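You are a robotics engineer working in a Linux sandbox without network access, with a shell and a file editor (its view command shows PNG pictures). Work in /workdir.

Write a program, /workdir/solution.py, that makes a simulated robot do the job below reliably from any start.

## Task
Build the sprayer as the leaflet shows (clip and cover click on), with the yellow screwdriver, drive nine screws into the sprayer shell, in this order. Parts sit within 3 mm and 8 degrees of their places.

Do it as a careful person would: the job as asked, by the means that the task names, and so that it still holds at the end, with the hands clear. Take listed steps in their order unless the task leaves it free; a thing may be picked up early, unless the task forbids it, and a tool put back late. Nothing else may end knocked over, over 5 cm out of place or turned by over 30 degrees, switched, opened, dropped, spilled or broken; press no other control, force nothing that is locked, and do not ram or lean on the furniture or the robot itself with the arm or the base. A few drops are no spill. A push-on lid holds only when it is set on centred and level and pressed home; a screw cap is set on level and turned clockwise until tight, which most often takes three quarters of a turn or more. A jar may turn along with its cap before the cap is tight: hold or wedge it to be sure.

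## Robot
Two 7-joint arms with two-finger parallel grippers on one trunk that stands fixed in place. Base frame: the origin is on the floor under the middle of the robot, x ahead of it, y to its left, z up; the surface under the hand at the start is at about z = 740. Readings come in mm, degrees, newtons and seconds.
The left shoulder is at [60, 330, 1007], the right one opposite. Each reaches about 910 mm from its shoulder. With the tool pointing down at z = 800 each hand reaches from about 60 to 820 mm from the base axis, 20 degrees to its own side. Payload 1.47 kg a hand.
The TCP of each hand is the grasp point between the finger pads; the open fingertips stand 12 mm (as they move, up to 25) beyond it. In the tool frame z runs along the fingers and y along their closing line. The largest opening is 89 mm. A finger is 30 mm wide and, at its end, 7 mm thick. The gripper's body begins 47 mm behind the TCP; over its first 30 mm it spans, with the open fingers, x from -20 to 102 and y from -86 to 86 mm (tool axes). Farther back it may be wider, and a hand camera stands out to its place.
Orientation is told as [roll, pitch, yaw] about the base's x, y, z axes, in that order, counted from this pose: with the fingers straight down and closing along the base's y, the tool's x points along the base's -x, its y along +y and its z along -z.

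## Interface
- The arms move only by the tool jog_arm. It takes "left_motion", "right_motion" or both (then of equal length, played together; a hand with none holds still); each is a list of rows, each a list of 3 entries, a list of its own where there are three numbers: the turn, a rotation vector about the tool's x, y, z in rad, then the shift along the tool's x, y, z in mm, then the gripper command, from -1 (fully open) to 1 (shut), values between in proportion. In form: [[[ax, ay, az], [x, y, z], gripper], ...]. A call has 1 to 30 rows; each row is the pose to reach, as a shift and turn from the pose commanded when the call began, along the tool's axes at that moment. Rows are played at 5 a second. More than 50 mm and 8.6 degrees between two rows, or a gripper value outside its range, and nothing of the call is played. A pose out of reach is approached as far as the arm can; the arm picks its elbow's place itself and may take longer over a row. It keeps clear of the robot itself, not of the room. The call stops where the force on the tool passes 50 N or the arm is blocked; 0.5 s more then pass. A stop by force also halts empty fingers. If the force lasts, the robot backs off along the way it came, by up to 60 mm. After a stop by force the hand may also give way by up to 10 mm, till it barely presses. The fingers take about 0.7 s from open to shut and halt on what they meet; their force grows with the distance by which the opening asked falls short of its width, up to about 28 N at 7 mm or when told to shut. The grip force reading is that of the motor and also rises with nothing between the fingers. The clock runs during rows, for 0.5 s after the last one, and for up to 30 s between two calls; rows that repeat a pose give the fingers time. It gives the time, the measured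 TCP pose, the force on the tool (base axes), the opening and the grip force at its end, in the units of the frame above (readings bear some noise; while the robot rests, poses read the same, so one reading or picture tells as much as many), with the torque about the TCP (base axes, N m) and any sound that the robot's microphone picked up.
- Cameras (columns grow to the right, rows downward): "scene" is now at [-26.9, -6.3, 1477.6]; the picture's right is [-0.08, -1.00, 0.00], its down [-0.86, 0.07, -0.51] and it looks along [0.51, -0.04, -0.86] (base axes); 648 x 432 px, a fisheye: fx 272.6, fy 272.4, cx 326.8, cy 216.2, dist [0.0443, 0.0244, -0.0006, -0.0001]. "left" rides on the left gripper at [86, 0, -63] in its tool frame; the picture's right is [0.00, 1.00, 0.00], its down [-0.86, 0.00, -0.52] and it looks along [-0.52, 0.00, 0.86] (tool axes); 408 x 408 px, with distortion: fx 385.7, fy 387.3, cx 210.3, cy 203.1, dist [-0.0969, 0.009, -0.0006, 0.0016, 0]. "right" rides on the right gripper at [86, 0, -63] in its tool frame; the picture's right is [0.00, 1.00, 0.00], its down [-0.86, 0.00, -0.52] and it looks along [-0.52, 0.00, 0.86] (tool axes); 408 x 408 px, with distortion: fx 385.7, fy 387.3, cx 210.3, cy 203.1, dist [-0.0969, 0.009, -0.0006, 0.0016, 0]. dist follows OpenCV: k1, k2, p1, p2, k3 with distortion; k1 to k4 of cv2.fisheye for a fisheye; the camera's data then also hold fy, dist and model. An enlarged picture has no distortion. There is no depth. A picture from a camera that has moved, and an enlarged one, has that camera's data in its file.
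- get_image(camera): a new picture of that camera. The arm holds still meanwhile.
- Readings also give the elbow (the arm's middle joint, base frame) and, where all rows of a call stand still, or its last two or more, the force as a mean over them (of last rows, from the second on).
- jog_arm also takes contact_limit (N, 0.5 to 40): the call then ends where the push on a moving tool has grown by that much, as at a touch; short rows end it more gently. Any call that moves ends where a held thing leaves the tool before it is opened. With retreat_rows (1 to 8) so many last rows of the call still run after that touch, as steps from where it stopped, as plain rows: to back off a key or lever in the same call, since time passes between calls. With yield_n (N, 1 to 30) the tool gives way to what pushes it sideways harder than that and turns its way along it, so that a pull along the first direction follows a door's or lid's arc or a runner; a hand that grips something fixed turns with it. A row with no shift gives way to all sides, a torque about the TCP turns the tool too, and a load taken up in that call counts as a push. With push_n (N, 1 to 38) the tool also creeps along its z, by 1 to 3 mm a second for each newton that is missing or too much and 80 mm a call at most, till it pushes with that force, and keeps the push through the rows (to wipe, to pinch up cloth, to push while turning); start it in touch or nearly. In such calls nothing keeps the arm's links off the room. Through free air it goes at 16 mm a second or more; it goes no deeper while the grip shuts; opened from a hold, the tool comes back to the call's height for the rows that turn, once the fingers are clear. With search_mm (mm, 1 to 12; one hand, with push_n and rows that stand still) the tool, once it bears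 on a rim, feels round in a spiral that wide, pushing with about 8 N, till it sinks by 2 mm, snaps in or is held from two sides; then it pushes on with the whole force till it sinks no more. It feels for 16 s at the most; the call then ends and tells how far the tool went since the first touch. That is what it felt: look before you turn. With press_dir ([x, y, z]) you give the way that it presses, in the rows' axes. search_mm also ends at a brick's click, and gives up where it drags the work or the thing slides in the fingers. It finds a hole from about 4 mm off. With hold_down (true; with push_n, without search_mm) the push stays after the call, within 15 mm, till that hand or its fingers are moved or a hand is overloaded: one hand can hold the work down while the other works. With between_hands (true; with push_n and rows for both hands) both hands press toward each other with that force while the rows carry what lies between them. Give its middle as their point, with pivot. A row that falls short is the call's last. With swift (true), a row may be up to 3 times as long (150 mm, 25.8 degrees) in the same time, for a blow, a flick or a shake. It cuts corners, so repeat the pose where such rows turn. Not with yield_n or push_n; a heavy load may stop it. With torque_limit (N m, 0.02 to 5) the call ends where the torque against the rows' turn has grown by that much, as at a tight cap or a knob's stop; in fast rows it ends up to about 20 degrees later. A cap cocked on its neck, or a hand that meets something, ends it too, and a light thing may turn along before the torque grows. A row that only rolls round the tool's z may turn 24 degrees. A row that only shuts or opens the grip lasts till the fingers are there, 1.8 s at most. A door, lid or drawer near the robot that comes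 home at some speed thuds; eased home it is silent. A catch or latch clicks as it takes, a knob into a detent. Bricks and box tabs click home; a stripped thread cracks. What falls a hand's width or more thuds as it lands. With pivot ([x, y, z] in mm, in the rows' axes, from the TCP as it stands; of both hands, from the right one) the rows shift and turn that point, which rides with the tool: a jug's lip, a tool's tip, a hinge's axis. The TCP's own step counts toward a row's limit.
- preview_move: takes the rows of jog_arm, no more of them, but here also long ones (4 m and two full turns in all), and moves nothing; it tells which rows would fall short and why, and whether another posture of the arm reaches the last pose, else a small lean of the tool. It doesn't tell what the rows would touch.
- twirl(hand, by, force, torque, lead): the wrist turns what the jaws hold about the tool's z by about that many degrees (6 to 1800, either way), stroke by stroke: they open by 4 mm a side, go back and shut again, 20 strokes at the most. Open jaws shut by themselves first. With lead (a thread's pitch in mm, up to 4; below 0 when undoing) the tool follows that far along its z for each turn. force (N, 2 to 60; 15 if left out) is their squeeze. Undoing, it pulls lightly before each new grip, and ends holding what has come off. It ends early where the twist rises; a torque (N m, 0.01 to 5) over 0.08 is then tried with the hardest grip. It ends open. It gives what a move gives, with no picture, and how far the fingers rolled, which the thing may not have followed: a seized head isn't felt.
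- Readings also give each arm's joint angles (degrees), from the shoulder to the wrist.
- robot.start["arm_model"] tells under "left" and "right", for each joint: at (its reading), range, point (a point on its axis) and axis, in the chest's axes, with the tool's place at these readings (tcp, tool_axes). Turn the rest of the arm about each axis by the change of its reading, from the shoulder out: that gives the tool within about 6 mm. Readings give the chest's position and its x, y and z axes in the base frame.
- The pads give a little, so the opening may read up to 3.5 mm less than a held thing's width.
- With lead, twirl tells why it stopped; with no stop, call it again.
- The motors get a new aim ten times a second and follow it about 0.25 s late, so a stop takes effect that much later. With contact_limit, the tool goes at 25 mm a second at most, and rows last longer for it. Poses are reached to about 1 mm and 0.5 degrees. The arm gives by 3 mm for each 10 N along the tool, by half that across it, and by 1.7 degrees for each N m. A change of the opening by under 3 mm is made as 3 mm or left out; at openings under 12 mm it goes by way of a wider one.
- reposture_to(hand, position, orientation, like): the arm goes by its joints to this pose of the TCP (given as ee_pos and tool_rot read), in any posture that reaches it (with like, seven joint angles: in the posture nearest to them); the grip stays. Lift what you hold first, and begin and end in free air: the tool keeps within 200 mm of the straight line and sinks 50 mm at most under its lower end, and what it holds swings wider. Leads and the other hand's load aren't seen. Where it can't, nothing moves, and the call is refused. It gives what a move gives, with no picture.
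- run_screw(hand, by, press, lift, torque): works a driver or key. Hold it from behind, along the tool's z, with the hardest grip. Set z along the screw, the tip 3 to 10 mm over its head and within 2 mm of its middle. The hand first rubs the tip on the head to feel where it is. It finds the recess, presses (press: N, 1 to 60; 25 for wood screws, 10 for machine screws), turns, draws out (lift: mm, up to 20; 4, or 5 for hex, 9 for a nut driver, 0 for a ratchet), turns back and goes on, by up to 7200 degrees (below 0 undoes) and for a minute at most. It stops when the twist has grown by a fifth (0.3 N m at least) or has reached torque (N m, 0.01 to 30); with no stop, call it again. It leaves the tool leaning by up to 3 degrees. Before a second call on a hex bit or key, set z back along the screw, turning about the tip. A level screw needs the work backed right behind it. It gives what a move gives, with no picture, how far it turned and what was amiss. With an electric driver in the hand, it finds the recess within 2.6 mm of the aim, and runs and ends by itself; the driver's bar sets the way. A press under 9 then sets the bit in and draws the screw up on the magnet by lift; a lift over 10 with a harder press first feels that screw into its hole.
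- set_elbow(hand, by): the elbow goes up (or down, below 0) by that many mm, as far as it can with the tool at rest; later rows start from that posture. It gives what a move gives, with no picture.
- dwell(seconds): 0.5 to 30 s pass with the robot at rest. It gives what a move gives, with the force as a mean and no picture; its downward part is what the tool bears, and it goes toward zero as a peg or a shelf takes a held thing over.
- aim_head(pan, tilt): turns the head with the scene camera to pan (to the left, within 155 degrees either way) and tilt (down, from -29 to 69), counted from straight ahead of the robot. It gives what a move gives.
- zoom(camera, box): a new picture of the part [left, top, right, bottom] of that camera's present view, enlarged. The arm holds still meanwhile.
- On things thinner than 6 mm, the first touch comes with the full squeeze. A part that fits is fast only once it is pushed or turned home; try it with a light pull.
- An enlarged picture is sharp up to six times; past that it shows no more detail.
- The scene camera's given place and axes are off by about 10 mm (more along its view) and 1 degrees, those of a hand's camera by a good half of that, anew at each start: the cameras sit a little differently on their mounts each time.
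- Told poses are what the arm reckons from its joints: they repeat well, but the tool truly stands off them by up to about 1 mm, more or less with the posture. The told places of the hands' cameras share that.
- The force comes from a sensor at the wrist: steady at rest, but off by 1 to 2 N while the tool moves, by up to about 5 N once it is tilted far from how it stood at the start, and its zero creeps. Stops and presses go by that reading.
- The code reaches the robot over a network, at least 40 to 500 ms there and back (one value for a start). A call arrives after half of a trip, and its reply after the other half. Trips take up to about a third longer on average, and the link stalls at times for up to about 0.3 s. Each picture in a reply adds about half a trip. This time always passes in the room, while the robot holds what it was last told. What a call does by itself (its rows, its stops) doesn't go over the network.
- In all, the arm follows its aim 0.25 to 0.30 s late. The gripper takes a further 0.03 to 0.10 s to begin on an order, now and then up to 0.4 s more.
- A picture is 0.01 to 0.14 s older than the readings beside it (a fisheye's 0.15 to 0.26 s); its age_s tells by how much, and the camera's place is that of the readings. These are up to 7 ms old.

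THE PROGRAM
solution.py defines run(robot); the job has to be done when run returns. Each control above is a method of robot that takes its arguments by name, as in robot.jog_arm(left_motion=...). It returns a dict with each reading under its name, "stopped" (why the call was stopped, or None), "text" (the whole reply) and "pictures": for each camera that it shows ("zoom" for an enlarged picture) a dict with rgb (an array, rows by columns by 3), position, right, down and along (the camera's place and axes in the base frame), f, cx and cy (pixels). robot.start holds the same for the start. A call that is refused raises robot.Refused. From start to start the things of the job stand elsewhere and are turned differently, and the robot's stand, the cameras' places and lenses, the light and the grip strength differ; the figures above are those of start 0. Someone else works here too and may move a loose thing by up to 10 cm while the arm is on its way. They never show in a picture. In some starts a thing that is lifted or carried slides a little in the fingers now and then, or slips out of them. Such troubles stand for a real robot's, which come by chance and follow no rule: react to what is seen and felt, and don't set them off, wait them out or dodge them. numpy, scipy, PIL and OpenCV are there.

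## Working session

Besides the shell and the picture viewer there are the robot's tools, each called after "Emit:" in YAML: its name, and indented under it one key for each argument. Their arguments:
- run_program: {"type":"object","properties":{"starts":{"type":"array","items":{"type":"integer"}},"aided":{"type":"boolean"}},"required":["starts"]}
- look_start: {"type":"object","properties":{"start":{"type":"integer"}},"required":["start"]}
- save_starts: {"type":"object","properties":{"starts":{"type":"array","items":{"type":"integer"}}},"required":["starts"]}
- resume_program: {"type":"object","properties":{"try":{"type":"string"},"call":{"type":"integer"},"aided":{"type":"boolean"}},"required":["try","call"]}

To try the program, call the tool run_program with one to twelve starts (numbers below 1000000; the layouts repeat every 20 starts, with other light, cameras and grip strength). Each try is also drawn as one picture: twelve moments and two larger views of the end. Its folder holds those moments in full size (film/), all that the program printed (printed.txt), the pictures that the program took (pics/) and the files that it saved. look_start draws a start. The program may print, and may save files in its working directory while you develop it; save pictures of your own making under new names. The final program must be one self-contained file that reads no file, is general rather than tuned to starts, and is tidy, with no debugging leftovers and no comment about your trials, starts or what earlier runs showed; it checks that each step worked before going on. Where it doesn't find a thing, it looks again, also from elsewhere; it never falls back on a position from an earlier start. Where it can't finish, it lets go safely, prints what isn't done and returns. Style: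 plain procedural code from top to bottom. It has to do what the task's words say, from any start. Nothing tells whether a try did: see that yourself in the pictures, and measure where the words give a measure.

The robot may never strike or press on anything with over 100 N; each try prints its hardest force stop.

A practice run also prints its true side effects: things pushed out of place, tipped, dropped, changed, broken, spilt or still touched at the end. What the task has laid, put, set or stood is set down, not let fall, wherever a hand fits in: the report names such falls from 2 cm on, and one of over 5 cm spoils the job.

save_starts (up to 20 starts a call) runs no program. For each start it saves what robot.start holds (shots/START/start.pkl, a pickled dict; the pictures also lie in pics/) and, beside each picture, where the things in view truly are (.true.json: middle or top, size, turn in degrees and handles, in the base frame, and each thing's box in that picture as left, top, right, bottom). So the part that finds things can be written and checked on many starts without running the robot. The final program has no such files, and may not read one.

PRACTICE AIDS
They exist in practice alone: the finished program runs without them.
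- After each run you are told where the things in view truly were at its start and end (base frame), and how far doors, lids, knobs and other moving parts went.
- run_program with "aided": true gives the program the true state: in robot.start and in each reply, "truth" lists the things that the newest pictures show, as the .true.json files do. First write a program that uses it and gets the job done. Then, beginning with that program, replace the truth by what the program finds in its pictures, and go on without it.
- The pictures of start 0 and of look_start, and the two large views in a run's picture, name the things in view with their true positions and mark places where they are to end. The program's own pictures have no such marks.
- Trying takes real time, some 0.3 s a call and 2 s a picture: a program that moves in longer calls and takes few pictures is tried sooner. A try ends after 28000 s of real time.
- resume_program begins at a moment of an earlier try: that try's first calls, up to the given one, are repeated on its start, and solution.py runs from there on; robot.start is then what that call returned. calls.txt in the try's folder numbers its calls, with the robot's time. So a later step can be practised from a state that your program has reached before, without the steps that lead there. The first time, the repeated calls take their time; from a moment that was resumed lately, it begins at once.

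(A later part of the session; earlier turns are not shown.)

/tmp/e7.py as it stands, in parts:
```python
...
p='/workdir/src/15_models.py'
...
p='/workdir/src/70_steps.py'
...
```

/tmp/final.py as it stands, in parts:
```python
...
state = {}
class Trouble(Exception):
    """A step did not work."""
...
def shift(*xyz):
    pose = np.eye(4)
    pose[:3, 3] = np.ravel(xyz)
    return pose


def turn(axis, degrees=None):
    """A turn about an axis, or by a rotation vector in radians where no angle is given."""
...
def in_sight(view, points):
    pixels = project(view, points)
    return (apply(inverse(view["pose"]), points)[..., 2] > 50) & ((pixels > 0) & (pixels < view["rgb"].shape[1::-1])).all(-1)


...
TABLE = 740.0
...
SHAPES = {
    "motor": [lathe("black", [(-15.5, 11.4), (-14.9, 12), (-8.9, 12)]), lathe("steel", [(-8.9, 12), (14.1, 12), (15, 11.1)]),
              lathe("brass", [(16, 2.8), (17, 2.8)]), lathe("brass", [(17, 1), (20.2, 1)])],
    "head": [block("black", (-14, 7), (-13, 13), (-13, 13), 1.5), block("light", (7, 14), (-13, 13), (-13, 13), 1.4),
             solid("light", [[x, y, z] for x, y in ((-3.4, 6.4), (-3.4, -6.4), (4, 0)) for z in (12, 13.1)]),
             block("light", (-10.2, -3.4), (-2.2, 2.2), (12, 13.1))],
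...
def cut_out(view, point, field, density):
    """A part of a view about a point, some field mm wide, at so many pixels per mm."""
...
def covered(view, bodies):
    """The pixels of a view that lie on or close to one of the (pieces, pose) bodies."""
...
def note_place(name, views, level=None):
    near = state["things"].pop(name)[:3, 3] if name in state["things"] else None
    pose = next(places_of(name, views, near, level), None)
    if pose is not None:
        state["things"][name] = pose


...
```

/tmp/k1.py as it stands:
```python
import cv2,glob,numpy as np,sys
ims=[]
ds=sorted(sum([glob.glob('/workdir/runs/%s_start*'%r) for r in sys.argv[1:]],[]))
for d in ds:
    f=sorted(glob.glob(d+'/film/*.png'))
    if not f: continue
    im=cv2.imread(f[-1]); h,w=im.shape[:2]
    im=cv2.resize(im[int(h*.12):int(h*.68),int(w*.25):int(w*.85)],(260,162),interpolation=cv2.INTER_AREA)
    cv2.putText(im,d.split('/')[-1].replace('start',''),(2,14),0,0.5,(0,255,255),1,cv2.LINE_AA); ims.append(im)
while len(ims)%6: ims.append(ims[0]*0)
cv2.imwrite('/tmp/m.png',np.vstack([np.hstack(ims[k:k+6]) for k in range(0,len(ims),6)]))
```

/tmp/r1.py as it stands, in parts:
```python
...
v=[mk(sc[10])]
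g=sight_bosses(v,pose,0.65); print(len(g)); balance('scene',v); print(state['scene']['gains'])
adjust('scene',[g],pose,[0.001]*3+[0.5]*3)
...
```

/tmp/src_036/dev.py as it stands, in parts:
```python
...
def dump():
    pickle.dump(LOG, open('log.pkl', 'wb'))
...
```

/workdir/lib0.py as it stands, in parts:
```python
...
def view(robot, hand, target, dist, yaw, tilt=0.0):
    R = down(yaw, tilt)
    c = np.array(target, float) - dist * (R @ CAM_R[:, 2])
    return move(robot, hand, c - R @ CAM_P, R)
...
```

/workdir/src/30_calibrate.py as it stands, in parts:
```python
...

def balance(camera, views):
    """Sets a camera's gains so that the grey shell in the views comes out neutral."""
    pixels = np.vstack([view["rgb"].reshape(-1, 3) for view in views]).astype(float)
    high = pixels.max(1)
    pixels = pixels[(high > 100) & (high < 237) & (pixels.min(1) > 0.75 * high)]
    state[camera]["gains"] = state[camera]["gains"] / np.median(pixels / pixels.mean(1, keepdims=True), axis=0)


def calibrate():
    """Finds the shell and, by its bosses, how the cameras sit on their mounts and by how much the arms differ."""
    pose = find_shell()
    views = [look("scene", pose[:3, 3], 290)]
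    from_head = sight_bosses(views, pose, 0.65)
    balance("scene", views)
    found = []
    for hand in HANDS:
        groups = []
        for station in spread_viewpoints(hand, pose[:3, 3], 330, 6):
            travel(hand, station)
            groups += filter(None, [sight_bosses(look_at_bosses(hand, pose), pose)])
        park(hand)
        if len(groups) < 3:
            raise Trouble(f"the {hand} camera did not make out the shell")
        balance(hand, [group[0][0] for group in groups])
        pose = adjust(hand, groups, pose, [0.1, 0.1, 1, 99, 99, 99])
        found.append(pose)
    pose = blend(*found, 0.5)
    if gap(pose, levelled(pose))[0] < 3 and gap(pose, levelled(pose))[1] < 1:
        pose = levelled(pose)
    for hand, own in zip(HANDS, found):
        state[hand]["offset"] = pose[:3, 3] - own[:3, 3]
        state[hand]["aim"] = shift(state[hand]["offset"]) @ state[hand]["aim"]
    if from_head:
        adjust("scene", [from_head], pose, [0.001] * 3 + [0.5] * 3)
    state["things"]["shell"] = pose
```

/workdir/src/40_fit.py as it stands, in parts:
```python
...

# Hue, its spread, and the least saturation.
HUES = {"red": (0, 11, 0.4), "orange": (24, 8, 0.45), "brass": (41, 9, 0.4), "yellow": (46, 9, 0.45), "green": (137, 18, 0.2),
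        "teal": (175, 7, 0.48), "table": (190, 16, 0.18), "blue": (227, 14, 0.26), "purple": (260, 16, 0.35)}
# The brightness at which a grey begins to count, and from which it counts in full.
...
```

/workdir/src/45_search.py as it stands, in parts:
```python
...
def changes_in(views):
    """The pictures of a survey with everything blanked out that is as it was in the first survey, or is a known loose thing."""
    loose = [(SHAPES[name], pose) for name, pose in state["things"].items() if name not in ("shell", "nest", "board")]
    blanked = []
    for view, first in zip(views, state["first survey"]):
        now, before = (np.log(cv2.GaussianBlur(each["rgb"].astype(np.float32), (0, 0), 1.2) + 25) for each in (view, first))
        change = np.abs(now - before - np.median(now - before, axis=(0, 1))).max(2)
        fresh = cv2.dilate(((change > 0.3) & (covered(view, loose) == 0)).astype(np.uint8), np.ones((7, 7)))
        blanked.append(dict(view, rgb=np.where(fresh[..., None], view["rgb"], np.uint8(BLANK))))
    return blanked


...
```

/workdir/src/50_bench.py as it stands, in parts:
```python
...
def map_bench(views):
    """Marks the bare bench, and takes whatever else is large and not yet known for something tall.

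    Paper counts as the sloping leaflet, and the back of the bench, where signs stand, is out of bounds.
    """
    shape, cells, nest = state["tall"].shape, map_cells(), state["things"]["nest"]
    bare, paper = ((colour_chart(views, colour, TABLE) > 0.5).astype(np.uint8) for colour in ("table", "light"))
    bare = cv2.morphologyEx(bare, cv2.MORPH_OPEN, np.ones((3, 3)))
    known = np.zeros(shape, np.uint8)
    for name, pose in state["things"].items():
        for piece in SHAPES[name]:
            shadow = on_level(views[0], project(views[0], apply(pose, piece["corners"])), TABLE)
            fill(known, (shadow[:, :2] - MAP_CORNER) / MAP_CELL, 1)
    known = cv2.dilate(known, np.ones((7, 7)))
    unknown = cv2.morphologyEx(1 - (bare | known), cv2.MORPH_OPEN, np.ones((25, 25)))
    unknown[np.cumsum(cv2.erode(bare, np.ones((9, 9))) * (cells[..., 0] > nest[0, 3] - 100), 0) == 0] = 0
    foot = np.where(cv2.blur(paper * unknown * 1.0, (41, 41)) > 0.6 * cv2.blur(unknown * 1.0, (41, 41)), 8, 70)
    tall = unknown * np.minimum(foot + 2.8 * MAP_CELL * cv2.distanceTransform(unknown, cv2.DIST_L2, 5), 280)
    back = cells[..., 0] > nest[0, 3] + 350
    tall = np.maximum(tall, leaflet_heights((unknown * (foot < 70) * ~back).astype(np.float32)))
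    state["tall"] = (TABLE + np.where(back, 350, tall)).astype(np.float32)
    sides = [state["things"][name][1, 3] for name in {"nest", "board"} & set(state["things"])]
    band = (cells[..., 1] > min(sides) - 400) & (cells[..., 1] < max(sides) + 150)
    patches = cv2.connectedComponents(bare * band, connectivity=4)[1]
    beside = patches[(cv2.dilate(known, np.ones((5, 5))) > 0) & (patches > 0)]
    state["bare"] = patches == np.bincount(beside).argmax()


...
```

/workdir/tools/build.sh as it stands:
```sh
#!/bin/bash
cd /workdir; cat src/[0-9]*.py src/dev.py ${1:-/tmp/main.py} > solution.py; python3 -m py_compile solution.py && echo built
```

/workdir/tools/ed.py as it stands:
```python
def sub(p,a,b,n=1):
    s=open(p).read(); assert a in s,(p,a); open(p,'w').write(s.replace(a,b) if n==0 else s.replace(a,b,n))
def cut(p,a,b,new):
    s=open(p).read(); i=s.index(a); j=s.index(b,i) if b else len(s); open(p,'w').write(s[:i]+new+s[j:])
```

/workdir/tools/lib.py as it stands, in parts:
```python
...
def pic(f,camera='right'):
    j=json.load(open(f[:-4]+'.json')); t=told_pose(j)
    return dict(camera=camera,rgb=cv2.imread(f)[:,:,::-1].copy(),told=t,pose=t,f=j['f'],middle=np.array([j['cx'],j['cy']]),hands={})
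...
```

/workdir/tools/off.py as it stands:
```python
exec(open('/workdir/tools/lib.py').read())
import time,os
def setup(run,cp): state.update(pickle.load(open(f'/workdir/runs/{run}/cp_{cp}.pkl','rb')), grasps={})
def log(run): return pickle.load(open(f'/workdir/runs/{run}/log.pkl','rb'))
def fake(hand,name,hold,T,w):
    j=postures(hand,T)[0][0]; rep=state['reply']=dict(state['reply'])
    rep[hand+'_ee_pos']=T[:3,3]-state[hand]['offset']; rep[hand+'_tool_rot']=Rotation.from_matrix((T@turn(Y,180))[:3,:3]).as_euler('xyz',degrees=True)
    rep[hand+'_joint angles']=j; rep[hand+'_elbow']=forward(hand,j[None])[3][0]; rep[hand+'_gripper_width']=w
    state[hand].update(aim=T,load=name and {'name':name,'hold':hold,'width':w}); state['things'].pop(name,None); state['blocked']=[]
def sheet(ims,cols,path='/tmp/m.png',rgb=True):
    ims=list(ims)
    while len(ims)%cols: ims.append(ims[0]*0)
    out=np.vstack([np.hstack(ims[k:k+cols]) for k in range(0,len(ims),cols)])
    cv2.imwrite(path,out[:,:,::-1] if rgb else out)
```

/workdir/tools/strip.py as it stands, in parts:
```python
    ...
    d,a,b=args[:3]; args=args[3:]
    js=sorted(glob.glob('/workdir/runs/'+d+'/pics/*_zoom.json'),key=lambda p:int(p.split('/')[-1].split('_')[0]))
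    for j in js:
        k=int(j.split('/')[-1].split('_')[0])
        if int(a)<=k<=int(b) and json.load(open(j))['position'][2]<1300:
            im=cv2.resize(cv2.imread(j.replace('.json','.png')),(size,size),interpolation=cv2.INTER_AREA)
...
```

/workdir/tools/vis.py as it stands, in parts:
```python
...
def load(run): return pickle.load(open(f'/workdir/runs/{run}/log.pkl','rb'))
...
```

```bash
cd /workdir; cat > /tmp/s1.py <<'E'
exec(open('/workdir/tools/off.py').read())
import json,glob
rows=[]
for d in sorted(glob.glob('/workdir/runs/0[34]*_start*')):
    js=sorted(glob.glob(d+'/pics/*_zoom.json'),key=lambda p:int(p.split('/')[-1].split('_')[0]))
    if len(js)<60: continue
    ms=[json.load(open(j)) for j in js[:70]]
    if not all(m['position'][2]>1300 for m in ms[:11]): continue
    k=next(i for i,m in enumerate(ms) if m['position'][2]<1300)
    s=int(d.split('start')[1])
    if s in [r[0] for r in rows]: continue
    out=[s]
    for group in ([js[k-1]], js[k:k+20], js[k+28:k+46]):
        px=np.vstack([cv2.imread(j.replace('.json','.png'))[::3,::3,::-1].reshape(-1,3) for j in group]).astype(float)
        hi=px.max(1); sel=px[(hi>100)&(hi<237)&(px.min(1)>0.75*hi)]
        g=1/np.median(sel/sel.mean(1,keepdims=True),axis=0)
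        out+=[px.mean(),(hi>=250).mean(),g[0],g[2]]
    rows.append(out)
R=np.array(rows); pickle.dump(R,open('/tmp/R.pkl','wb'))
print(len(R))
for name,k in (('scene',1),('left',5),('right',9)):
    print(name,np.percentile(R[:,k:k+4],[0,5,50,95,100],axis=0).T.round(2).tolist())
    o=np.argsort(R[:,k]); print('  dark',R[o[:4]][:,[0,k]].round().tolist(),'bright',R[o[-5:]][:,[0,k]].round().tolist())
E
python /tmp/s1.py
```

```text
77
scene [[65.17, 93.33, 107.74, 130.29, 168.64], [0.0, 0.0, 0.0, 0.03, 0.29], [0.93, 0.96, 1.0, 1.05, 1.15], [0.91, 0.95, 1.0, 1.05, 1.08]]
  dark [[55.0, 65.0], [39.0, 90.0], [19.0, 91.0], [81.0, 92.0]] bright [[102.0, 130.0], [62.0, 133.0], [36.0, 135.0], [117.0, 143.0], [168.0, 169.0]]
left [[80.9, 88.72, 106.67, 122.57, 128.06], [0.0, 0.0, 0.01, 0.03, 0.05], [0.92, 0.95, 1.0, 1.07, 1.09], [0.92, 0.93, 1.0, 1.05, 1.08]]
  dark [[52.0, 81.0], [48.0, 86.0], [42.0, 88.0], [16.0, 88.0]] bright [[116.0, 123.0], [100.0, 123.0], [101.0, 123.0], [62.0, 124.0], [102.0, 128.0]]
right [[83.65, 91.38, 106.08, 124.2, 143.37], [0.0, 0.0, 0.01, 0.03, 0.1], [0.92, 0.96, 1.0, 1.07, 1.09], [0.92, 0.93, 0.99, 1.04, 1.07]]
  dark [[88.0, 84.0], [50.0, 88.0], [152.0, 90.0], [104.0, 91.0]] bright [[117.0, 124.0], [105.0, 124.0], [168.0, 125.0], [102.0, 137.0], [110.0, 143.0]]
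```

Emit:
save_starts:
  starts: [55,117,110,102,220,221,222,223,224,225,226,227,228,229,230,231,232,233,234,235]

```text
shots/55: start.pkl, pics/000_scene.true.json, pics/000_right.true.json, pics/000_left.true.json
shots/117: start.pkl, pics/000_scene.true.json, pics/000_right.true.json, pics/000_left.true.json
shots/110: start.pkl, pics/000_scene.true.json, pics/000_right.true.json, pics/000_left.true.json
shots/102: start.pkl, pics/000_scene.true.json, pics/000_right.true.json, pics/000_left.true.json
shots/220: start.pkl, pics/000_scene.true.json, pics/000_right.true.json, pics/000_left.true.json
shots/221: start.pkl, pics/000_scene.true.json, pics/000_right.true.json, pics/000_left.true.json
shots/222: start.pkl, pics/000_scene.true.json, pics/000_right.true.json, pics/000_left.true.json
shots/223: start.pkl, pics/000_scene.true.json, pics/000_right.true.json, pics/000_left.true.json
shots/224: start.pkl, pics/000_scene.true.json, pics/000_right.true.json, pics/000_left.true.json
shots/225: start.pkl, pics/000_scene.true.json, pics/000_right.true.json, pics/000_left.true.json
shots/226: start.pkl, pics/000_scene.true.json, pics/000_right.true.json, pics/000_left.true.json
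shots/227: start.pkl, pics/000_scene.true.json, pics/000_right.true.json, pics/000_left.true.json
shots/228: start.pkl, pics/000_scene.true.json, pics/000_right.true.json, pics/000_left.true.json
shots/229: start.pkl, pics/000_scene.true.json, pics/000_right.true.json, pics/000_left.true.json
shots/230: start.pkl, pics/000_scene.true.json, pics/000_right.true.json, pics/000_left.true.json
shots/231: start.pkl, pics/000_scene.true.json, pics/000_right.true.json, pics/000_left.true.json
shots/232: start.pkl, pics/000_scene.true.json, pics/000_right.true.json, pics/000_left.true.json
shots/233: start.pkl, pics/000_scene.true.json, pics/000_right.true.json, pics/000_left.true.json
shots/234: start.pkl, pics/000_scene.true.json, pics/000_right.true.json, pics/000_left.true.json
shots/235: start.pkl, pics/000_scene.true.json, pics/000_right.true.json, pics/000_left.true.json
```

Emit:
save_starts:
  starts: [240,241,242,243,244,245,246,247,248,249,250,251,252,253,254,255,256,257,258,259]

```text
shots/240: start.pkl, pics/000_scene.true.json, pics/000_right.true.json, pics/000_left.true.json
shots/241: start.pkl, pics/000_scene.true.json, pics/000_right.true.json, pics/000_left.true.json
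shots/242: start.pkl, pics/000_scene.true.json, pics/000_right.true.json, pics/000_left.true.json
shots/243: start.pkl, pics/000_scene.true.json, pics/000_right.true.json, pics/000_left.true.json
shots/244: start.pkl, pics/000_scene.true.json, pics/000_right.true.json, pics/000_left.true.json
shots/245: start.pkl, pics/000_scene.true.json, pics/000_right.true.json, pics/000_left.true.json
shots/246: start.pkl, pics/000_scene.true.json, pics/000_right.true.json, pics/000_left.true.json
shots/247: start.pkl, pics/000_scene.true.json, pics/000_right.true.json, pics/000_left.true.json
shots/248: start.pkl, pics/000_scene.true.json, pics/000_right.true.json, pics/000_left.true.json
shots/249: start.pkl, pics/000_scene.true.json, pics/000_right.true.json, pics/000_left.true.json
shots/250: start.pkl, pics/000_scene.true.json, pics/000_right.true.json, pics/000_left.true.json
shots/251: start.pkl, pics/000_scene.true.json, pics/000_right.true.json, pics/000_left.true.json
shots/252: start.pkl, pics/000_scene.true.json, pics/000_right.true.json, pics/000_left.true.json
shots/253: start.pkl, pics/000_scene.true.json, pics/000_right.true.json, pics/000_left.true.json
shots/254: start.pkl, pics/000_scene.true.json, pics/000_right.true.json, pics/000_left.true.json
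shots/255: start.pkl, pics/000_scene.true.json, pics/000_right.true.json, pics/000_left.true.json
shots/256: start.pkl, pics/000_scene.true.json, pics/000_right.true.json, pics/000_left.true.json
shots/257: start.pkl, pics/000_scene.true.json, pics/000_right.true.json, pics/000_left.true.json
shots/258: start.pkl, pics/000_scene.true.json, pics/000_right.true.json, pics/000_left.true.json
shots/259: start.pkl, pics/000_scene.true.json, pics/000_right.true.json, pics/000_left.true.json
```

Emit:
save_starts:
  starts: [260,261,262,263,264,265,266,267,268,269,270,271,272,273,274,275,276,277,278,279]

```text
shots/260: start.pkl, pics/000_scene.true.json, pics/000_right.true.json, pics/000_left.true.json
shots/261: start.pkl, pics/000_scene.true.json, pics/000_right.true.json, pics/000_left.true.json
shots/262: start.pkl, pics/000_scene.true.json, pics/000_right.true.json, pics/000_left.true.json
shots/263: start.pkl, pics/000_scene.true.json, pics/000_right.true.json, pics/000_left.true.json
shots/264: start.pkl, pics/000_scene.true.json, pics/000_right.true.json, pics/000_left.true.json
shots/265: start.pkl, pics/000_scene.true.json, pics/000_right.true.json, pics/000_left.true.json
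shots/266: start.pkl, pics/000_scene.true.json, pics/000_right.true.json, pics/000_left.true.json
shots/267: start.pkl, pics/000_scene.true.json, pics/000_right.true.json, pics/000_left.true.json
shots/268: start.pkl, pics/000_scene.true.json, pics/000_right.true.json, pics/000_left.true.json
shots/269: start.pkl, pics/000_scene.true.json, pics/000_right.true.json, pics/000_left.true.json
shots/270: start.pkl, pics/000_scene.true.json, pics/000_right.true.json, pics/000_left.true.json
shots/271: start.pkl, pics/000_scene.true.json, pics/000_right.true.json, pics/000_left.true.json
shots/272: start.pkl, pics/000_scene.true.json, pics/000_right.true.json, pics/000_left.true.json
shots/273: start.pkl, pics/000_scene.true.json, pics/000_right.true.json, pics/000_left.true.json
shots/274: start.pkl, pics/000_scene.true.json, pics/000_right.true.json, pics/000_left.true.json
shots/275: start.pkl, pics/000_scene.true.json, pics/000_right.true.json, pics/000_left.true.json
shots/276: start.pkl, pics/000_scene.true.json, pics/000_right.true.json, pics/000_left.true.json
shots/277: start.pkl, pics/000_scene.true.json, pics/000_right.true.json, pics/000_left.true.json
shots/278: start.pkl, pics/000_scene.true.json, pics/000_right.true.json, pics/000_left.true.json
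shots/279: start.pkl, pics/000_scene.true.json, pics/000_right.true.json, pics/000_left.true.json
```

Emit:
save_starts:
  starts: [280,281,282,283,284,285,286,287,288,289,290,291,292,293,294,295,296,297,298,299]

```text
shots/280: start.pkl, pics/000_scene.true.json, pics/000_right.true.json, pics/000_left.true.json
shots/281: start.pkl, pics/000_scene.true.json, pics/000_right.true.json, pics/000_left.true.json
shots/282: start.pkl, pics/000_scene.true.json, pics/000_right.true.json, pics/000_left.true.json
shots/283: start.pkl, pics/000_scene.true.json, pics/000_right.true.json, pics/000_left.true.json
shots/284: start.pkl, pics/000_scene.true.json, pics/000_right.true.json, pics/000_left.true.json
shots/285: start.pkl, pics/000_scene.true.json, pics/000_right.true.json, pics/000_left.true.json
shots/286: start.pkl, pics/000_scene.true.json, pics/000_right.true.json, pics/000_left.true.json
shots/287: start.pkl, pics/000_scene.true.json, pics/000_right.true.json, pics/000_left.true.json
shots/288: start.pkl, pics/000_scene.true.json, pics/000_right.true.json, pics/000_left.true.json
shots/289: start.pkl, pics/000_scene.true.json, pics/000_right.true.json, pics/000_left.true.json
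shots/290: start.pkl, pics/000_scene.true.json, pics/000_right.true.json, pics/000_left.true.json
shots/291: start.pkl, pics/000_scene.true.json, pics/000_right.true.json, pics/000_left.true.json
shots/292: start.pkl, pics/000_scene.true.json, pics/000_right.true.json, pics/000_left.true.json
shots/293: start.pkl, pics/000_scene.true.json, pics/000_right.true.json, pics/000_left.true.json
shots/294: start.pkl, pics/000_scene.true.json, pics/000_right.true.json, pics/000_left.true.json
shots/295: start.pkl, pics/000_scene.true.json, pics/000_right.true.json, pics/000_left.true.json
shots/296: start.pkl, pics/000_scene.true.json, pics/000_right.true.json, pics/000_left.true.json
shots/297: start.pkl, pics/000_scene.true.json, pics/000_right.true.json, pics/000_left.true.json
shots/298: start.pkl, pics/000_scene.true.json, pics/000_right.true.json, pics/000_left.true.json
shots/299: start.pkl, pics/000_scene.true.json, pics/000_right.true.json, pics/000_left.true.json
```

Emit:
save_starts:
  starts: [300,301,302,303,304,305,306,307,308,309,310,311,312,313,314,315,316,317,318,319]

```text
shots/300: start.pkl, pics/000_scene.true.json, pics/000_right.true.json, pics/000_left.true.json
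shots/301: start.pkl, pics/000_scene.true.json, pics/000_right.true.json, pics/000_left.true.json
shots/302: start.pkl, pics/000_scene.true.json, pics/000_right.true.json, pics/000_left.true.json
shots/303: start.pkl, pics/000_scene.true.json, pics/000_right.true.json, pics/000_left.true.json
shots/304: start.pkl, pics/000_scene.true.json, pics/000_right.true.json, pics/000_left.true.json
shots/305: start.pkl, pics/000_scene.true.json, pics/000_right.true.json, pics/000_left.true.json
shots/306: start.pkl, pics/000_scene.true.json, pics/000_right.true.json, pics/000_left.true.json
shots/307: start.pkl, pics/000_scene.true.json, pics/000_right.true.json, pics/000_left.true.json
shots/308: start.pkl, pics/000_scene.true.json, pics/000_right.true.json, pics/000_left.true.json
shots/309: start.pkl, pics/000_scene.true.json, pics/000_right.true.json, pics/000_left.true.json
shots/310: start.pkl, pics/000_scene.true.json, pics/000_right.true.json, pics/000_left.true.json
shots/311: start.pkl, pics/000_scene.true.json, pics/000_right.true.json, pics/000_left.true.json
shots/312: start.pkl, pics/000_scene.true.json, pics/000_right.true.json, pics/000_left.true.json
shots/313: start.pkl, pics/000_scene.true.json, pics/000_right.true.json, pics/000_left.true.json
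shots/314: start.pkl, pics/000_scene.true.json, pics/000_right.true.json, pics/000_left.true.json
shots/315: start.pkl, pics/000_scene.true.json, pics/000_right.true.json, pics/000_left.true.json
shots/316: start.pkl, pics/000_scene.true.json, pics/000_right.true.json, pics/000_left.true.json
shots/317: start.pkl, pics/000_scene.true.json, pics/000_right.true.json, pics/000_left.true.json
shots/318: start.pkl, pics/000_scene.true.json, pics/000_right.true.json, pics/000_left.true.json
shots/319: start.pkl, pics/000_scene.true.json, pics/000_right.true.json, pics/000_left.true.json
```

Emit:
save_starts:
  starts: [320,321,322,323,324,325,326,327,328,329,330,331,332,333,334,335,336,337,338,339]

```text
shots/320: start.pkl, pics/000_scene.true.json, pics/000_right.true.json, pics/000_left.true.json
shots/321: start.pkl, pics/000_scene.true.json, pics/000_right.true.json, pics/000_left.true.json
shots/322: start.pkl, pics/000_scene.true.json, pics/000_right.true.json, pics/000_left.true.json
shots/323: start.pkl, pics/000_scene.true.json, pics/000_right.true.json, pics/000_left.true.json
shots/324: start.pkl, pics/000_scene.true.json, pics/000_right.true.json, pics/000_left.true.json
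shots/325: start.pkl, pics/000_scene.true.json, pics/000_right.true.json, pics/000_left.true.json
shots/326: start.pkl, pics/000_scene.true.json, pics/000_right.true.json, pics/000_left.true.json
shots/327: start.pkl, pics/000_scene.true.json, pics/000_right.true.json, pics/000_left.true.json
shots/328: start.pkl, pics/000_scene.true.json, pics/000_right.true.json, pics/000_left.true.json
shots/329: start.pkl, pics/000_scene.true.json, pics/000_right.true.json, pics/000_left.true.json
shots/330: start.pkl, pics/000_scene.true.json, pics/000_right.true.json, pics/000_left.true.json
shots/331: start.pkl, pics/000_scene.true.json, pics/000_right.true.json, pics/000_left.true.json
shots/332: start.pkl, pics/000_scene.true.json, pics/000_right.true.json, pics/000_left.true.json
shots/333: start.pkl, pics/000_scene.true.json, pics/000_right.true.json, pics/000_left.true.json
shots/334: start.pkl, pics/000_scene.true.json, pics/000_right.true.json, pics/000_left.true.json
shots/335: start.pkl, pics/000_scene.true.json, pics/000_right.true.json, pics/000_left.true.json
shots/336: start.pkl, pics/000_scene.true.json, pics/000_right.true.json, pics/000_left.true.json
shots/337: start.pkl, pics/000_scene.true.json, pics/000_right.true.json, pics/000_left.true.json
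shots/338: start.pkl, pics/000_scene.true.json, pics/000_right.true.json, pics/000_left.true.json
shots/339: start.pkl, pics/000_scene.true.json, pics/000_right.true.json, pics/000_left.true.json
```

```bash
cd /workdir; cat > tools/expo.py <<'E'
import cv2,glob,numpy as np,pickle
np.set_printoptions(precision=2,suppress=True,linewidth=200)
rows=[]
for d in glob.glob('/workdir/shots/*'):
    s=int(d.split('/')[-1]); out=[s]
    for c in ('scene','left','right'):
        im=cv2.imread(f'{d}/pics/000_{c}.png'); g=cv2.cvtColor(im,cv2.COLOR_BGR2GRAY).astype(np.float32)
        res=np.abs(g-cv2.medianBlur(g,3)); 
        out+=[im.mean(),np.sort(res.ravel())[:int(.8*res.size)].mean()]
    rows.append(out)
R=np.array(rows); pickle.dump(R,open('/tmp/E.pkl','wb')); print(len(R))
for name,k in (('scene',1),('left',3),('right',5)):
    o=np.argsort(R[:,k]); print(name,np.percentile(R[:,k],[5,25,50,75,95]))
    print('  dark',R[o[:7]][:,[0,k]].round().astype(int).tolist(),'\n  bright',R[o[-7:]][:,[0,k]].round().astype(int).tolist())
    o=np.argsort(R[:,k+1]); print('  grain',np.percentile(R[:,k+1],[5,50,95]),R[o[-4:]][:,[0,k+1]].round(1).tolist())
E
python tools/expo.py
```

```text
160
scene [105.43 115.66 121.76 131.52 140.03]
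  dark [[55, 70], [234, 80], [255, 101], [205, 101], [320, 103], [253, 104], [227, 104]] 
  bright [[335, 143], [284, 145], [323, 146], [318, 149], [305, 156], [117, 166], [168, 191]]
  grain [0.21 0.36 0.69] [[217.0, 0.7], [293.0, 0.8], [229.0, 0.8], [294.0, 0.8]]
left [ 82.77  93.18 101.64 108.97 120.04]
  dark [[318, 58], [246, 66], [334, 76], [208, 77], [250, 79], [19, 81], [249, 81]] 
  bright [[117, 121], [228, 122], [216, 123], [248, 125], [311, 126], [257, 130], [242, 135]]
  grain [0.19 0.39 0.76] [[230.0, 0.8], [251.0, 0.8], [0.0, 0.8], [222.0, 0.9]]
right [ 83.3   93.64 102.39 109.61 122.19]
  dark [[336, 76], [261, 79], [16, 80], [333, 81], [235, 81], [9, 81], [247, 82]] 
  bright [[273, 123], [262, 124], [102, 126], [168, 128], [110, 130], [285, 130], [248, 131]]
  grain [0.19 0.4  0.77] [[9.0, 0.8], [337.0, 0.8], [278.0, 0.9], [297.0, 0.9]]
```

```bash
cd /workdir; cat > /tmp/s2.py <<'E'
exec(open('/workdir/tools/off.py').read())
import json,glob
rows=[]
SH={0:(553,-100),1:(419,-39),2:(503,0),3:(553,-200),4:(503,-200),5:(503,-100),6:(553,-150),7:(553,-100),8:(653,-150),9:(503,0),10:(553,-150),11:(503,-50),12:(503,-100),13:(453,-150),14:(603,-50),15:(453,-150),16:(503,-100),17:(453,-50),18:(603,-100),19:(603,-100)}
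def wb(views,pose):
    px=np.vstack([v['rgb'][covered(v,[(SHAPES['shell'],pose)])>0] for v in views]).astype(float)
    hi=px.max(1); sel=px[(hi>0.6*np.median(hi))&(hi<237)&(px.min(1)>0.7*hi)]
    return 1/np.median(sel/sel.mean(1,keepdims=True),axis=0), np.median(px.mean(1))
def old(views):
    px=np.vstack([v['rgb'].reshape(-1,3) for v in views]).astype(float)
    hi=px.max(1); sel=px[(hi>100)&(hi<237)&(px.min(1)>0.75*hi)]
    return 1/np.median(sel/sel.mean(1,keepdims=True),axis=0)
for d in sorted(glob.glob('/workdir/runs/0[34]*_start*')):
    js=sorted(glob.glob(d+'/pics/*_zoom.json'),key=lambda p:int(p.split('/')[-1].split('_')[0]))
    if len(js)<60: continue
    ms=[json.load(open(j)) for j in js[:70]]
    if not all(m['position'][2]>1300 for m in ms[:11]): continue
    k=next(i for i,m in enumerate(ms) if m['position'][2]<1300)
    s=int(d.split('start')[1])
    if s in [r[0] for r in rows]: continue
    pose=shift(*SH[s%20],771.65)@turn(Z,148 if s%20==1 else -90)
    out=[s]
    for group in ([js[k-1]], js[k:k+20:4], js[k+28:k+46:4]):
        views=[pic(j.replace('.json','.png')) for j in group]
        g,level=wb(views,pose); o=old(views)
        px=np.vstack([v['rgb'][::2,::2].reshape(-1,3) for v in views])
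        hsv=cv2.cvtColor(np.clip(px*g/255,0,1).astype(np.float32)[None],cv2.COLOR_RGB2HSV)[0]
        t=hsv[(abs(hsv[:,0]-190)<25)&(hsv[:,1]>0.15)&(hsv[:,2]>0.1)]
        out+=[px.mean(),level,np.abs(g-o).max(),*(np.median(t,axis=0) if len(t)>300 else [np.nan]*3)]
    rows.append(out)
R=np.array(rows); pickle.dump(R,open('/tmp/R.pkl','wb'))
for name,k in (('scene',1),('left',7),('right',13)):
    print(name)
    for j,n in enumerate(('mean','shell','wbdiff','hue','sat','val')): print('  ',n,np.nanpercentile(R[:,k+j],[0,5,50,95,100]),'low',R[np.argsort(R[:,k+j])[:2],0],'high',R[np.argsort(-R[:,k+j])[:2],0])
for s in (55,117,168): print(R[R[:,0]==s][0,:7])
E
python /tmp/s2.py
```

```text
scene
   mean [ 65.14  93.29 107.66 130.13 168.66] low [55. 39.] high [168. 117.]
   shell [ 73.67 103.13 118.67 148.2  191.33] low [55. 81.] high [168.  36.]
   wbdiff [0.01 0.01 0.01 0.02 0.19] low [106. 116.] high [168.  55.]
   hue [187.15 188.24 188.96 190.09 190.63] low [115.  45.] high [15. 59.]
   sat [0.28 0.29 0.3  0.32 0.35] low [115. 168.] high [55. 68.]
   val [0.2  0.29 0.33 0.41 0.54] low [ 55. 134.] high [168.  36.]
left
   mean [ 78.59  81.66 107.86 125.03 131.46] low [48. 16.] high [101.  41.]
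   shell [ 72.    92.8  108.67 126.73 149.67] low [52. 48.] high [102.  62.]
   wbdiff [0.   0.   0.   0.01 0.01] low [152.  58.] high [ 81. 121.]
   hue [187.64 188.07 188.98 190.   191.53] low [61. 49.] high [ 15. 108.]
   sat [0.26 0.27 0.28 0.3  0.31] low [ 33. 168.] high [16.  9.]
   val [0.25 0.26 0.33 0.38 0.4 ] low [16. 48.] high [102. 168.]
right
   mean [ 81.36  90.76 107.6  126.63 147.46] low [88. 19.] high [110. 102.]
   shell [ 77.33  90.47 106.67 127.   148.  ] low [88. 19.] high [110. 102.]
   wbdiff [0.   0.   0.   0.01 0.01] low [105. 110.] high [81. 41.]
   hue [187.61 188.45 189.48 190.26 191.1 ] low [115.  61.] high [15. 42.]
   sat [0.26 0.27 0.28 0.3  0.3 ] low [ 52. 105.] high [19. 16.]
   val [0.26 0.27 0.33 0.39 0.51] low [81. 20.] high [110. 102.]
[ 55.    65.14  73.67   0.02 189.4    0.35   0.2 ]
[117.   142.74 148.     0.01 190.28   0.3    0.42]
[168.   168.66 191.33   0.19 188.43   0.29   0.54]
```

```bash
cd /workdir; cat > /tmp/e.py <<'E'
exec(open('/workdir/tools/ed.py').read())
p='/workdir/src/30_calibrate.py'
s=open(p).read()
a=s.index('def balance('); b=s.index('def calibrate(')
s=s[:a]+'''def balance(camera, views, pose):
    """Sets a camera's gains so that the grey shell at the pose comes out neutral, and the views at a middling brightness."""
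    pixels = np.vstack([view["rgb"][covered(view, [(SHAPES["shell"], pose)]) > 0] for view in views]).astype(float)
    high = pixels.max(1)
    pixels = pixels[(high > 0.6 * np.median(high)) & (high < 237) & (pixels.min(1) > 0.7 * high)]
    brightness = np.mean([view["rgb"].mean() for view in views]) / 108
    state[camera]["gains"] = state[camera]["gains"] / np.median(pixels / pixels.mean(1, keepdims=True), axis=0) / brightness
    say("balance", camera, state[camera]["gains"])


'''+s[b:]
s=s.replace('balance("scene", views)','balance("scene", views, pose)').replace('balance(hand, [group[0][0] for group in groups])','balance(hand, [view for group in groups for view, _, _ in group], pose)')
open(p,'w').write(s)
sub('/workdir/src/50_bench.py','''    state["bare"] = patches == np.bincount''','''    if not len(beside):
        raise Trouble("the bench was not made out")
    state["bare"] = patches == np.bincount''')
E
python /tmp/e.py; sed -i "s/balance('scene',v)/balance('scene',v,pose)/" /tmp/r1.py; python /tmp/r1.py
```

```text
10
balance scene [0.61, 0.64, 0.67]
[0.61 0.64 0.67]
2 278335 [[178.18, 0.25, 0.33], [181.36, 0.33, 0.48], [190.71, 0.36, 0.58]]
3 200825 [[178.67, 0.25, 0.38], [187.27, 0.3, 0.43], [191.25, 0.35, 0.59]]
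7 145487 [[182.61, 0.23, 0.27], [187.5, 0.28, 0.37], [191.54, 0.33, 0.4]]
found nest 0.4468483 [666.0, -152.0, 771.65] -90.0 [13.15, 0.0] next 0.24210227
found cover 6.96
found driver -0.09 [589.07, 219.8, 756.8]
found driver -0.22 [1096.72, 456.43, 757.63]
found holder 1.37 [753.55, -339.81, 774.76]
found cell 1.11 [519.51, 216.49, 757.2]
found cell 0.27 [1069.11, -187.91, 757.51]
found leaflet 0.51175207 [985.56, -11.43, 0.0] -98.0
found clip 1.28 [746.63, 67.63, 745.89]
found clip 0.67 [1075.39, 438.91, 748.69]
found clip 1.01 [1077.42, 339.2, 748.18]
found switch 1.82 [523.59, -125.17, 750.29]
found head 1.88 [487.3, -29.57, 753.04]
shell [ 653. -150.  772.] -90
nest [ 653. -150.  772.] -90
cover [ 608. -461.  754.] 21
holder [ 754. -340.  775.] 117
cell [519. 217. 757.] -78
black [508. 157. 762.] -78
red [557. 168. 762.] -78
motor [660. 237. 760.] -78
lamp [624.  86. 761.] -78
filter [594. 223. 758.] -78
green [689. 105. 763.] -78
jet [607. 164. 755.] -78
board [598. 154. 746.] -78
clip [747.  68. 746.] -37
switch [ 524. -125.  750.] 107
head [487. -30. 753.] 141
```

```bash
cd /workdir; cat > /tmp/s3.py <<'E'
exec(open('/workdir/tools/off.py').read())
views,pose=pickle.load(open('/tmp/v168.pkl','rb'))
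def stats(tag,views,point,field):
    for v in views:
        if in_sight(v,np.array(point,float)):
            c=cut_out(v,np.array(point,float),field,2)['rgb']
            h=cv2.cvtColor(c/np.float32(255),cv2.COLOR_RGB2HSV).reshape(-1,3)
            yield h
for tag,point,field,lo,hi,s in (('driver',(495,-233,757),150,30,75,.4),('clip',(743,68,749),36,10,45,.45),('cell',(520,218,757),60,240,299,.2),('switch',(523,-125,750),22,160,184,.4),('filter',(595,224,758),30,30,75,.3)):
    h=np.vstack(list(stats(tag,views,point,field))); h=h[(h[:,0]>lo)&(h[:,0]<hi)&(h[:,1]>s)]
    print(tag,len(h),np.percentile(h,[10,50,90],axis=0).T.round(2).tolist())
for run in ('041_start88','041_start72','041_start79'):
    setup(run,'motor'); vs=state['first survey']
    for tag,field,lo,hi,s in (('driver',150,30,75,.4),('clip',36,10,45,.45),('cell',60,240,299,.2)):
        h=np.vstack(list(stats(tag,vs,state['things'][tag][:3,3],field))); h=h[(h[:,0]>lo)&(h[:,0]<hi)&(h[:,1]>s)]
        print(run,tag,len(h),np.percentile(h,[10,50,90],axis=0).T.round(2).tolist())
E
python /tmp/s3.py | sed 's/\([0-9]\.[0-9][0-9]\)[0-9]*/\1/g'
```

```text
driver 9659 [[50.32, 63.58, 64.39], [0.54, 0.75, 0.85], [0.54, 0.64, 0.64]]
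clip 1917 [[24.44, 27.4, 37.3], [0.57, 0.77, 0.83], [0.45, 0.58, 0.61]]
cell 6282 [[254.59, 265.71, 272.83], [0.29, 0.33, 0.46], [0.55, 0.66, 0.66]]
switch 5155 [[174.19, 175.16, 176.84], [0.5, 0.69, 0.74], [0.32, 0.4, 0.62]]
filter 4634 [[46.2, 64.8, 67.62], [0.36, 0.55, 0.68], [0.55, 0.64, 0.64]]
041_start88 driver 9930 [[46.05, 47.12, 47.81], [0.63, 0.85, 0.9], [0.49, 0.83, 0.89]]
041_start88 clip 2000 [[23.9, 24.76, 25.52], [0.61, 0.8, 0.86], [0.39, 0.58, 0.78]]
041_start88 cell 6625 [[252.21, 255.48, 256.57], [0.33, 0.5, 0.51], [0.51, 0.78, 0.86]]
041_start72 driver 9603 [[45.0, 46.12, 47.05], [0.63, 0.79, 0.83], [0.4, 0.73, 0.79]]
041_start72 clip 1548 [[21.67, 23.33, 24.64], [0.57, 0.74, 0.81], [0.33, 0.46, 0.78]]
041_start72 cell 4145 [[250.59, 254.25, 255.51], [0.34, 0.49, 0.51], [0.42, 0.63, 0.68]]
041_start79 driver 18451 [[46.78, 48.32, 49.95], [0.64, 0.83, 0.87], [0.64, 0.89, 0.93]]
041_start79 clip 1593 [[22.64, 24.71, 27.53], [0.56, 0.74, 0.87], [0.38, 0.53, 0.91]]
041_start79 cell 3851 [[252.54, 255.43, 256.26], [0.34, 0.5, 0.5], [0.53, 0.77, 0.84]]
```

```bash
cd /workdir; python - <<'E'
exec(open('/workdir/tools/ed.py').read())
sub('/workdir/src/40_fit.py','"yellow": (46, 9, 0.45)','"yellow": (54, 16, 0.45)')
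sub('/workdir/src/40_fit.py','"purple": (260, 16, 0.35)','"purple": (260, 16, 0.3)')
sub('/workdir/src/40_fit.py','# Hue, its spread, and the least saturation.','# Hue, its spread, and the least saturation. They allow for overexposure, which pales a colour and turns yellow greenish.')
E
python /tmp/r1.py | grep found; cat > /tmp/r2.py <<'E'
exec(open('/workdir/tools/off.py').read())
for run in ('041_start88','041_start72','041_start79','041_start67','041_start74'):
    setup(run,'motor'); vs=state['first survey']; old=dict(state['things'])
    print(run)
    for new in (0,1):
        HUES['yellow'],HUES['purple']=[((46,9,.45),(260,16,.35)),((54,16,.45),(260,16,.3))][new]
        state.update(things={k:old[k] for k in ('shell','nest')},tall=np.full((450,800),TABLE,np.float32))
        note_place('driver',vs); note_place('cell',vs,TABLE+8)
E
python /tmp/r2.py
```

```text
found nest 0.4468483 [666.0, -152.0, 771.65] -90.0 [13.15, 0.0] next 0.24210227
found cover 6.96
found driver 1.69 [495.29, -233.18, 757.03]
found holder 1.37 [753.55, -339.81, 774.76]
found cell 1.43 [519.48, 216.5, 757.19]
found cell 0.33 [1068.11, -186.88, 757.12]
found leaflet 0.51175207 [985.56, -11.43, 0.0] -98.0
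found clip 1.28 [746.63, 67.63, 745.89]
found clip 0.67 [1075.39, 438.91, 748.69]
found clip 1.01 [1077.42, 339.2, 748.18]
found switch 1.82 [523.59, -125.17, 750.29]
found head 1.88 [487.3, -29.57, 753.04]
041_start88
found driver 1.67 [495.62, -234.41, 756.7]
found cell 1.75 [519.97, 216.28, 756.75]
found driver 1.68 [495.6, -234.4, 756.72]
found cell 1.76 [519.95, 216.27, 756.76]
041_start72
found driver 1.53 [713.14, -313.45, 756.35]
found cell 1.75 [407.73, 287.52, 757.05]
found driver 1.53 [713.16, -313.46, 756.33]
found cell 1.76 [407.7, 287.52, 757.07]
041_start79
found driver 1.48 [433.72, -109.96, 756.56]
found cell 1.73 [467.47, 272.29, 756.78]
found driver 1.48 [433.72, -109.96, 756.56]
found cell 1.76 [467.48, 272.3, 756.75]
041_start67
found driver 1.51 [714.63, -225.24, 755.63]
found cell 1.73 [489.61, 286.46, 756.81]
found driver 1.51 [714.63, -225.24, 755.64]
found cell 1.76 [489.49, 286.4, 756.96]
041_start74
found driver 1.69 [374.74, 18.62, 756.62]
found cell 1.66 [506.19, 303.09, 757.53]
found driver 1.69 [374.74, 18.62, 756.62]
found cell 1.69 [506.19, 303.09, 757.53]
```

```bash
cd /workdir; for d in runs/044_*; do echo -n "$d $(wc -c < $d/printed.txt); "; done; python /tmp/k1.py 044; cp /tmp/m.png /tmp/o.png; python tools/wells.py 044; python - <<'E'
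import cv2,numpy as np
a=cv2.imread('/tmp/o.png'); b=cv2.imread('/tmp/m.png'); c=cv2.imread('/tmp/n.png')[:800]
b=cv2.resize(b,None,fx=0.5,fy=0.5,interpolation=cv2.INTER_AREA); c=cv2.resize(c,(990,495),interpolation=cv2.INTER_AREA)
row=np.hstack([b,c]); row=np.pad(row,((0,0),(0,1560-row.shape[1]),(0,0)))
cv2.imwrite('/tmp/p.png',np.vstack([a,row]))
E
tools/build.sh /tmp/main.py; cat /tmp/main.py
```

```text
runs/044_start118 0; runs/044_start119 0; runs/044_start121 0; runs/044_start130 0; runs/044_start134 0; runs/044_start143 0; runs/044_start152 0; runs/044_start161 0; runs/044_start168 156; built
def run(robot):
    job(robot)
```

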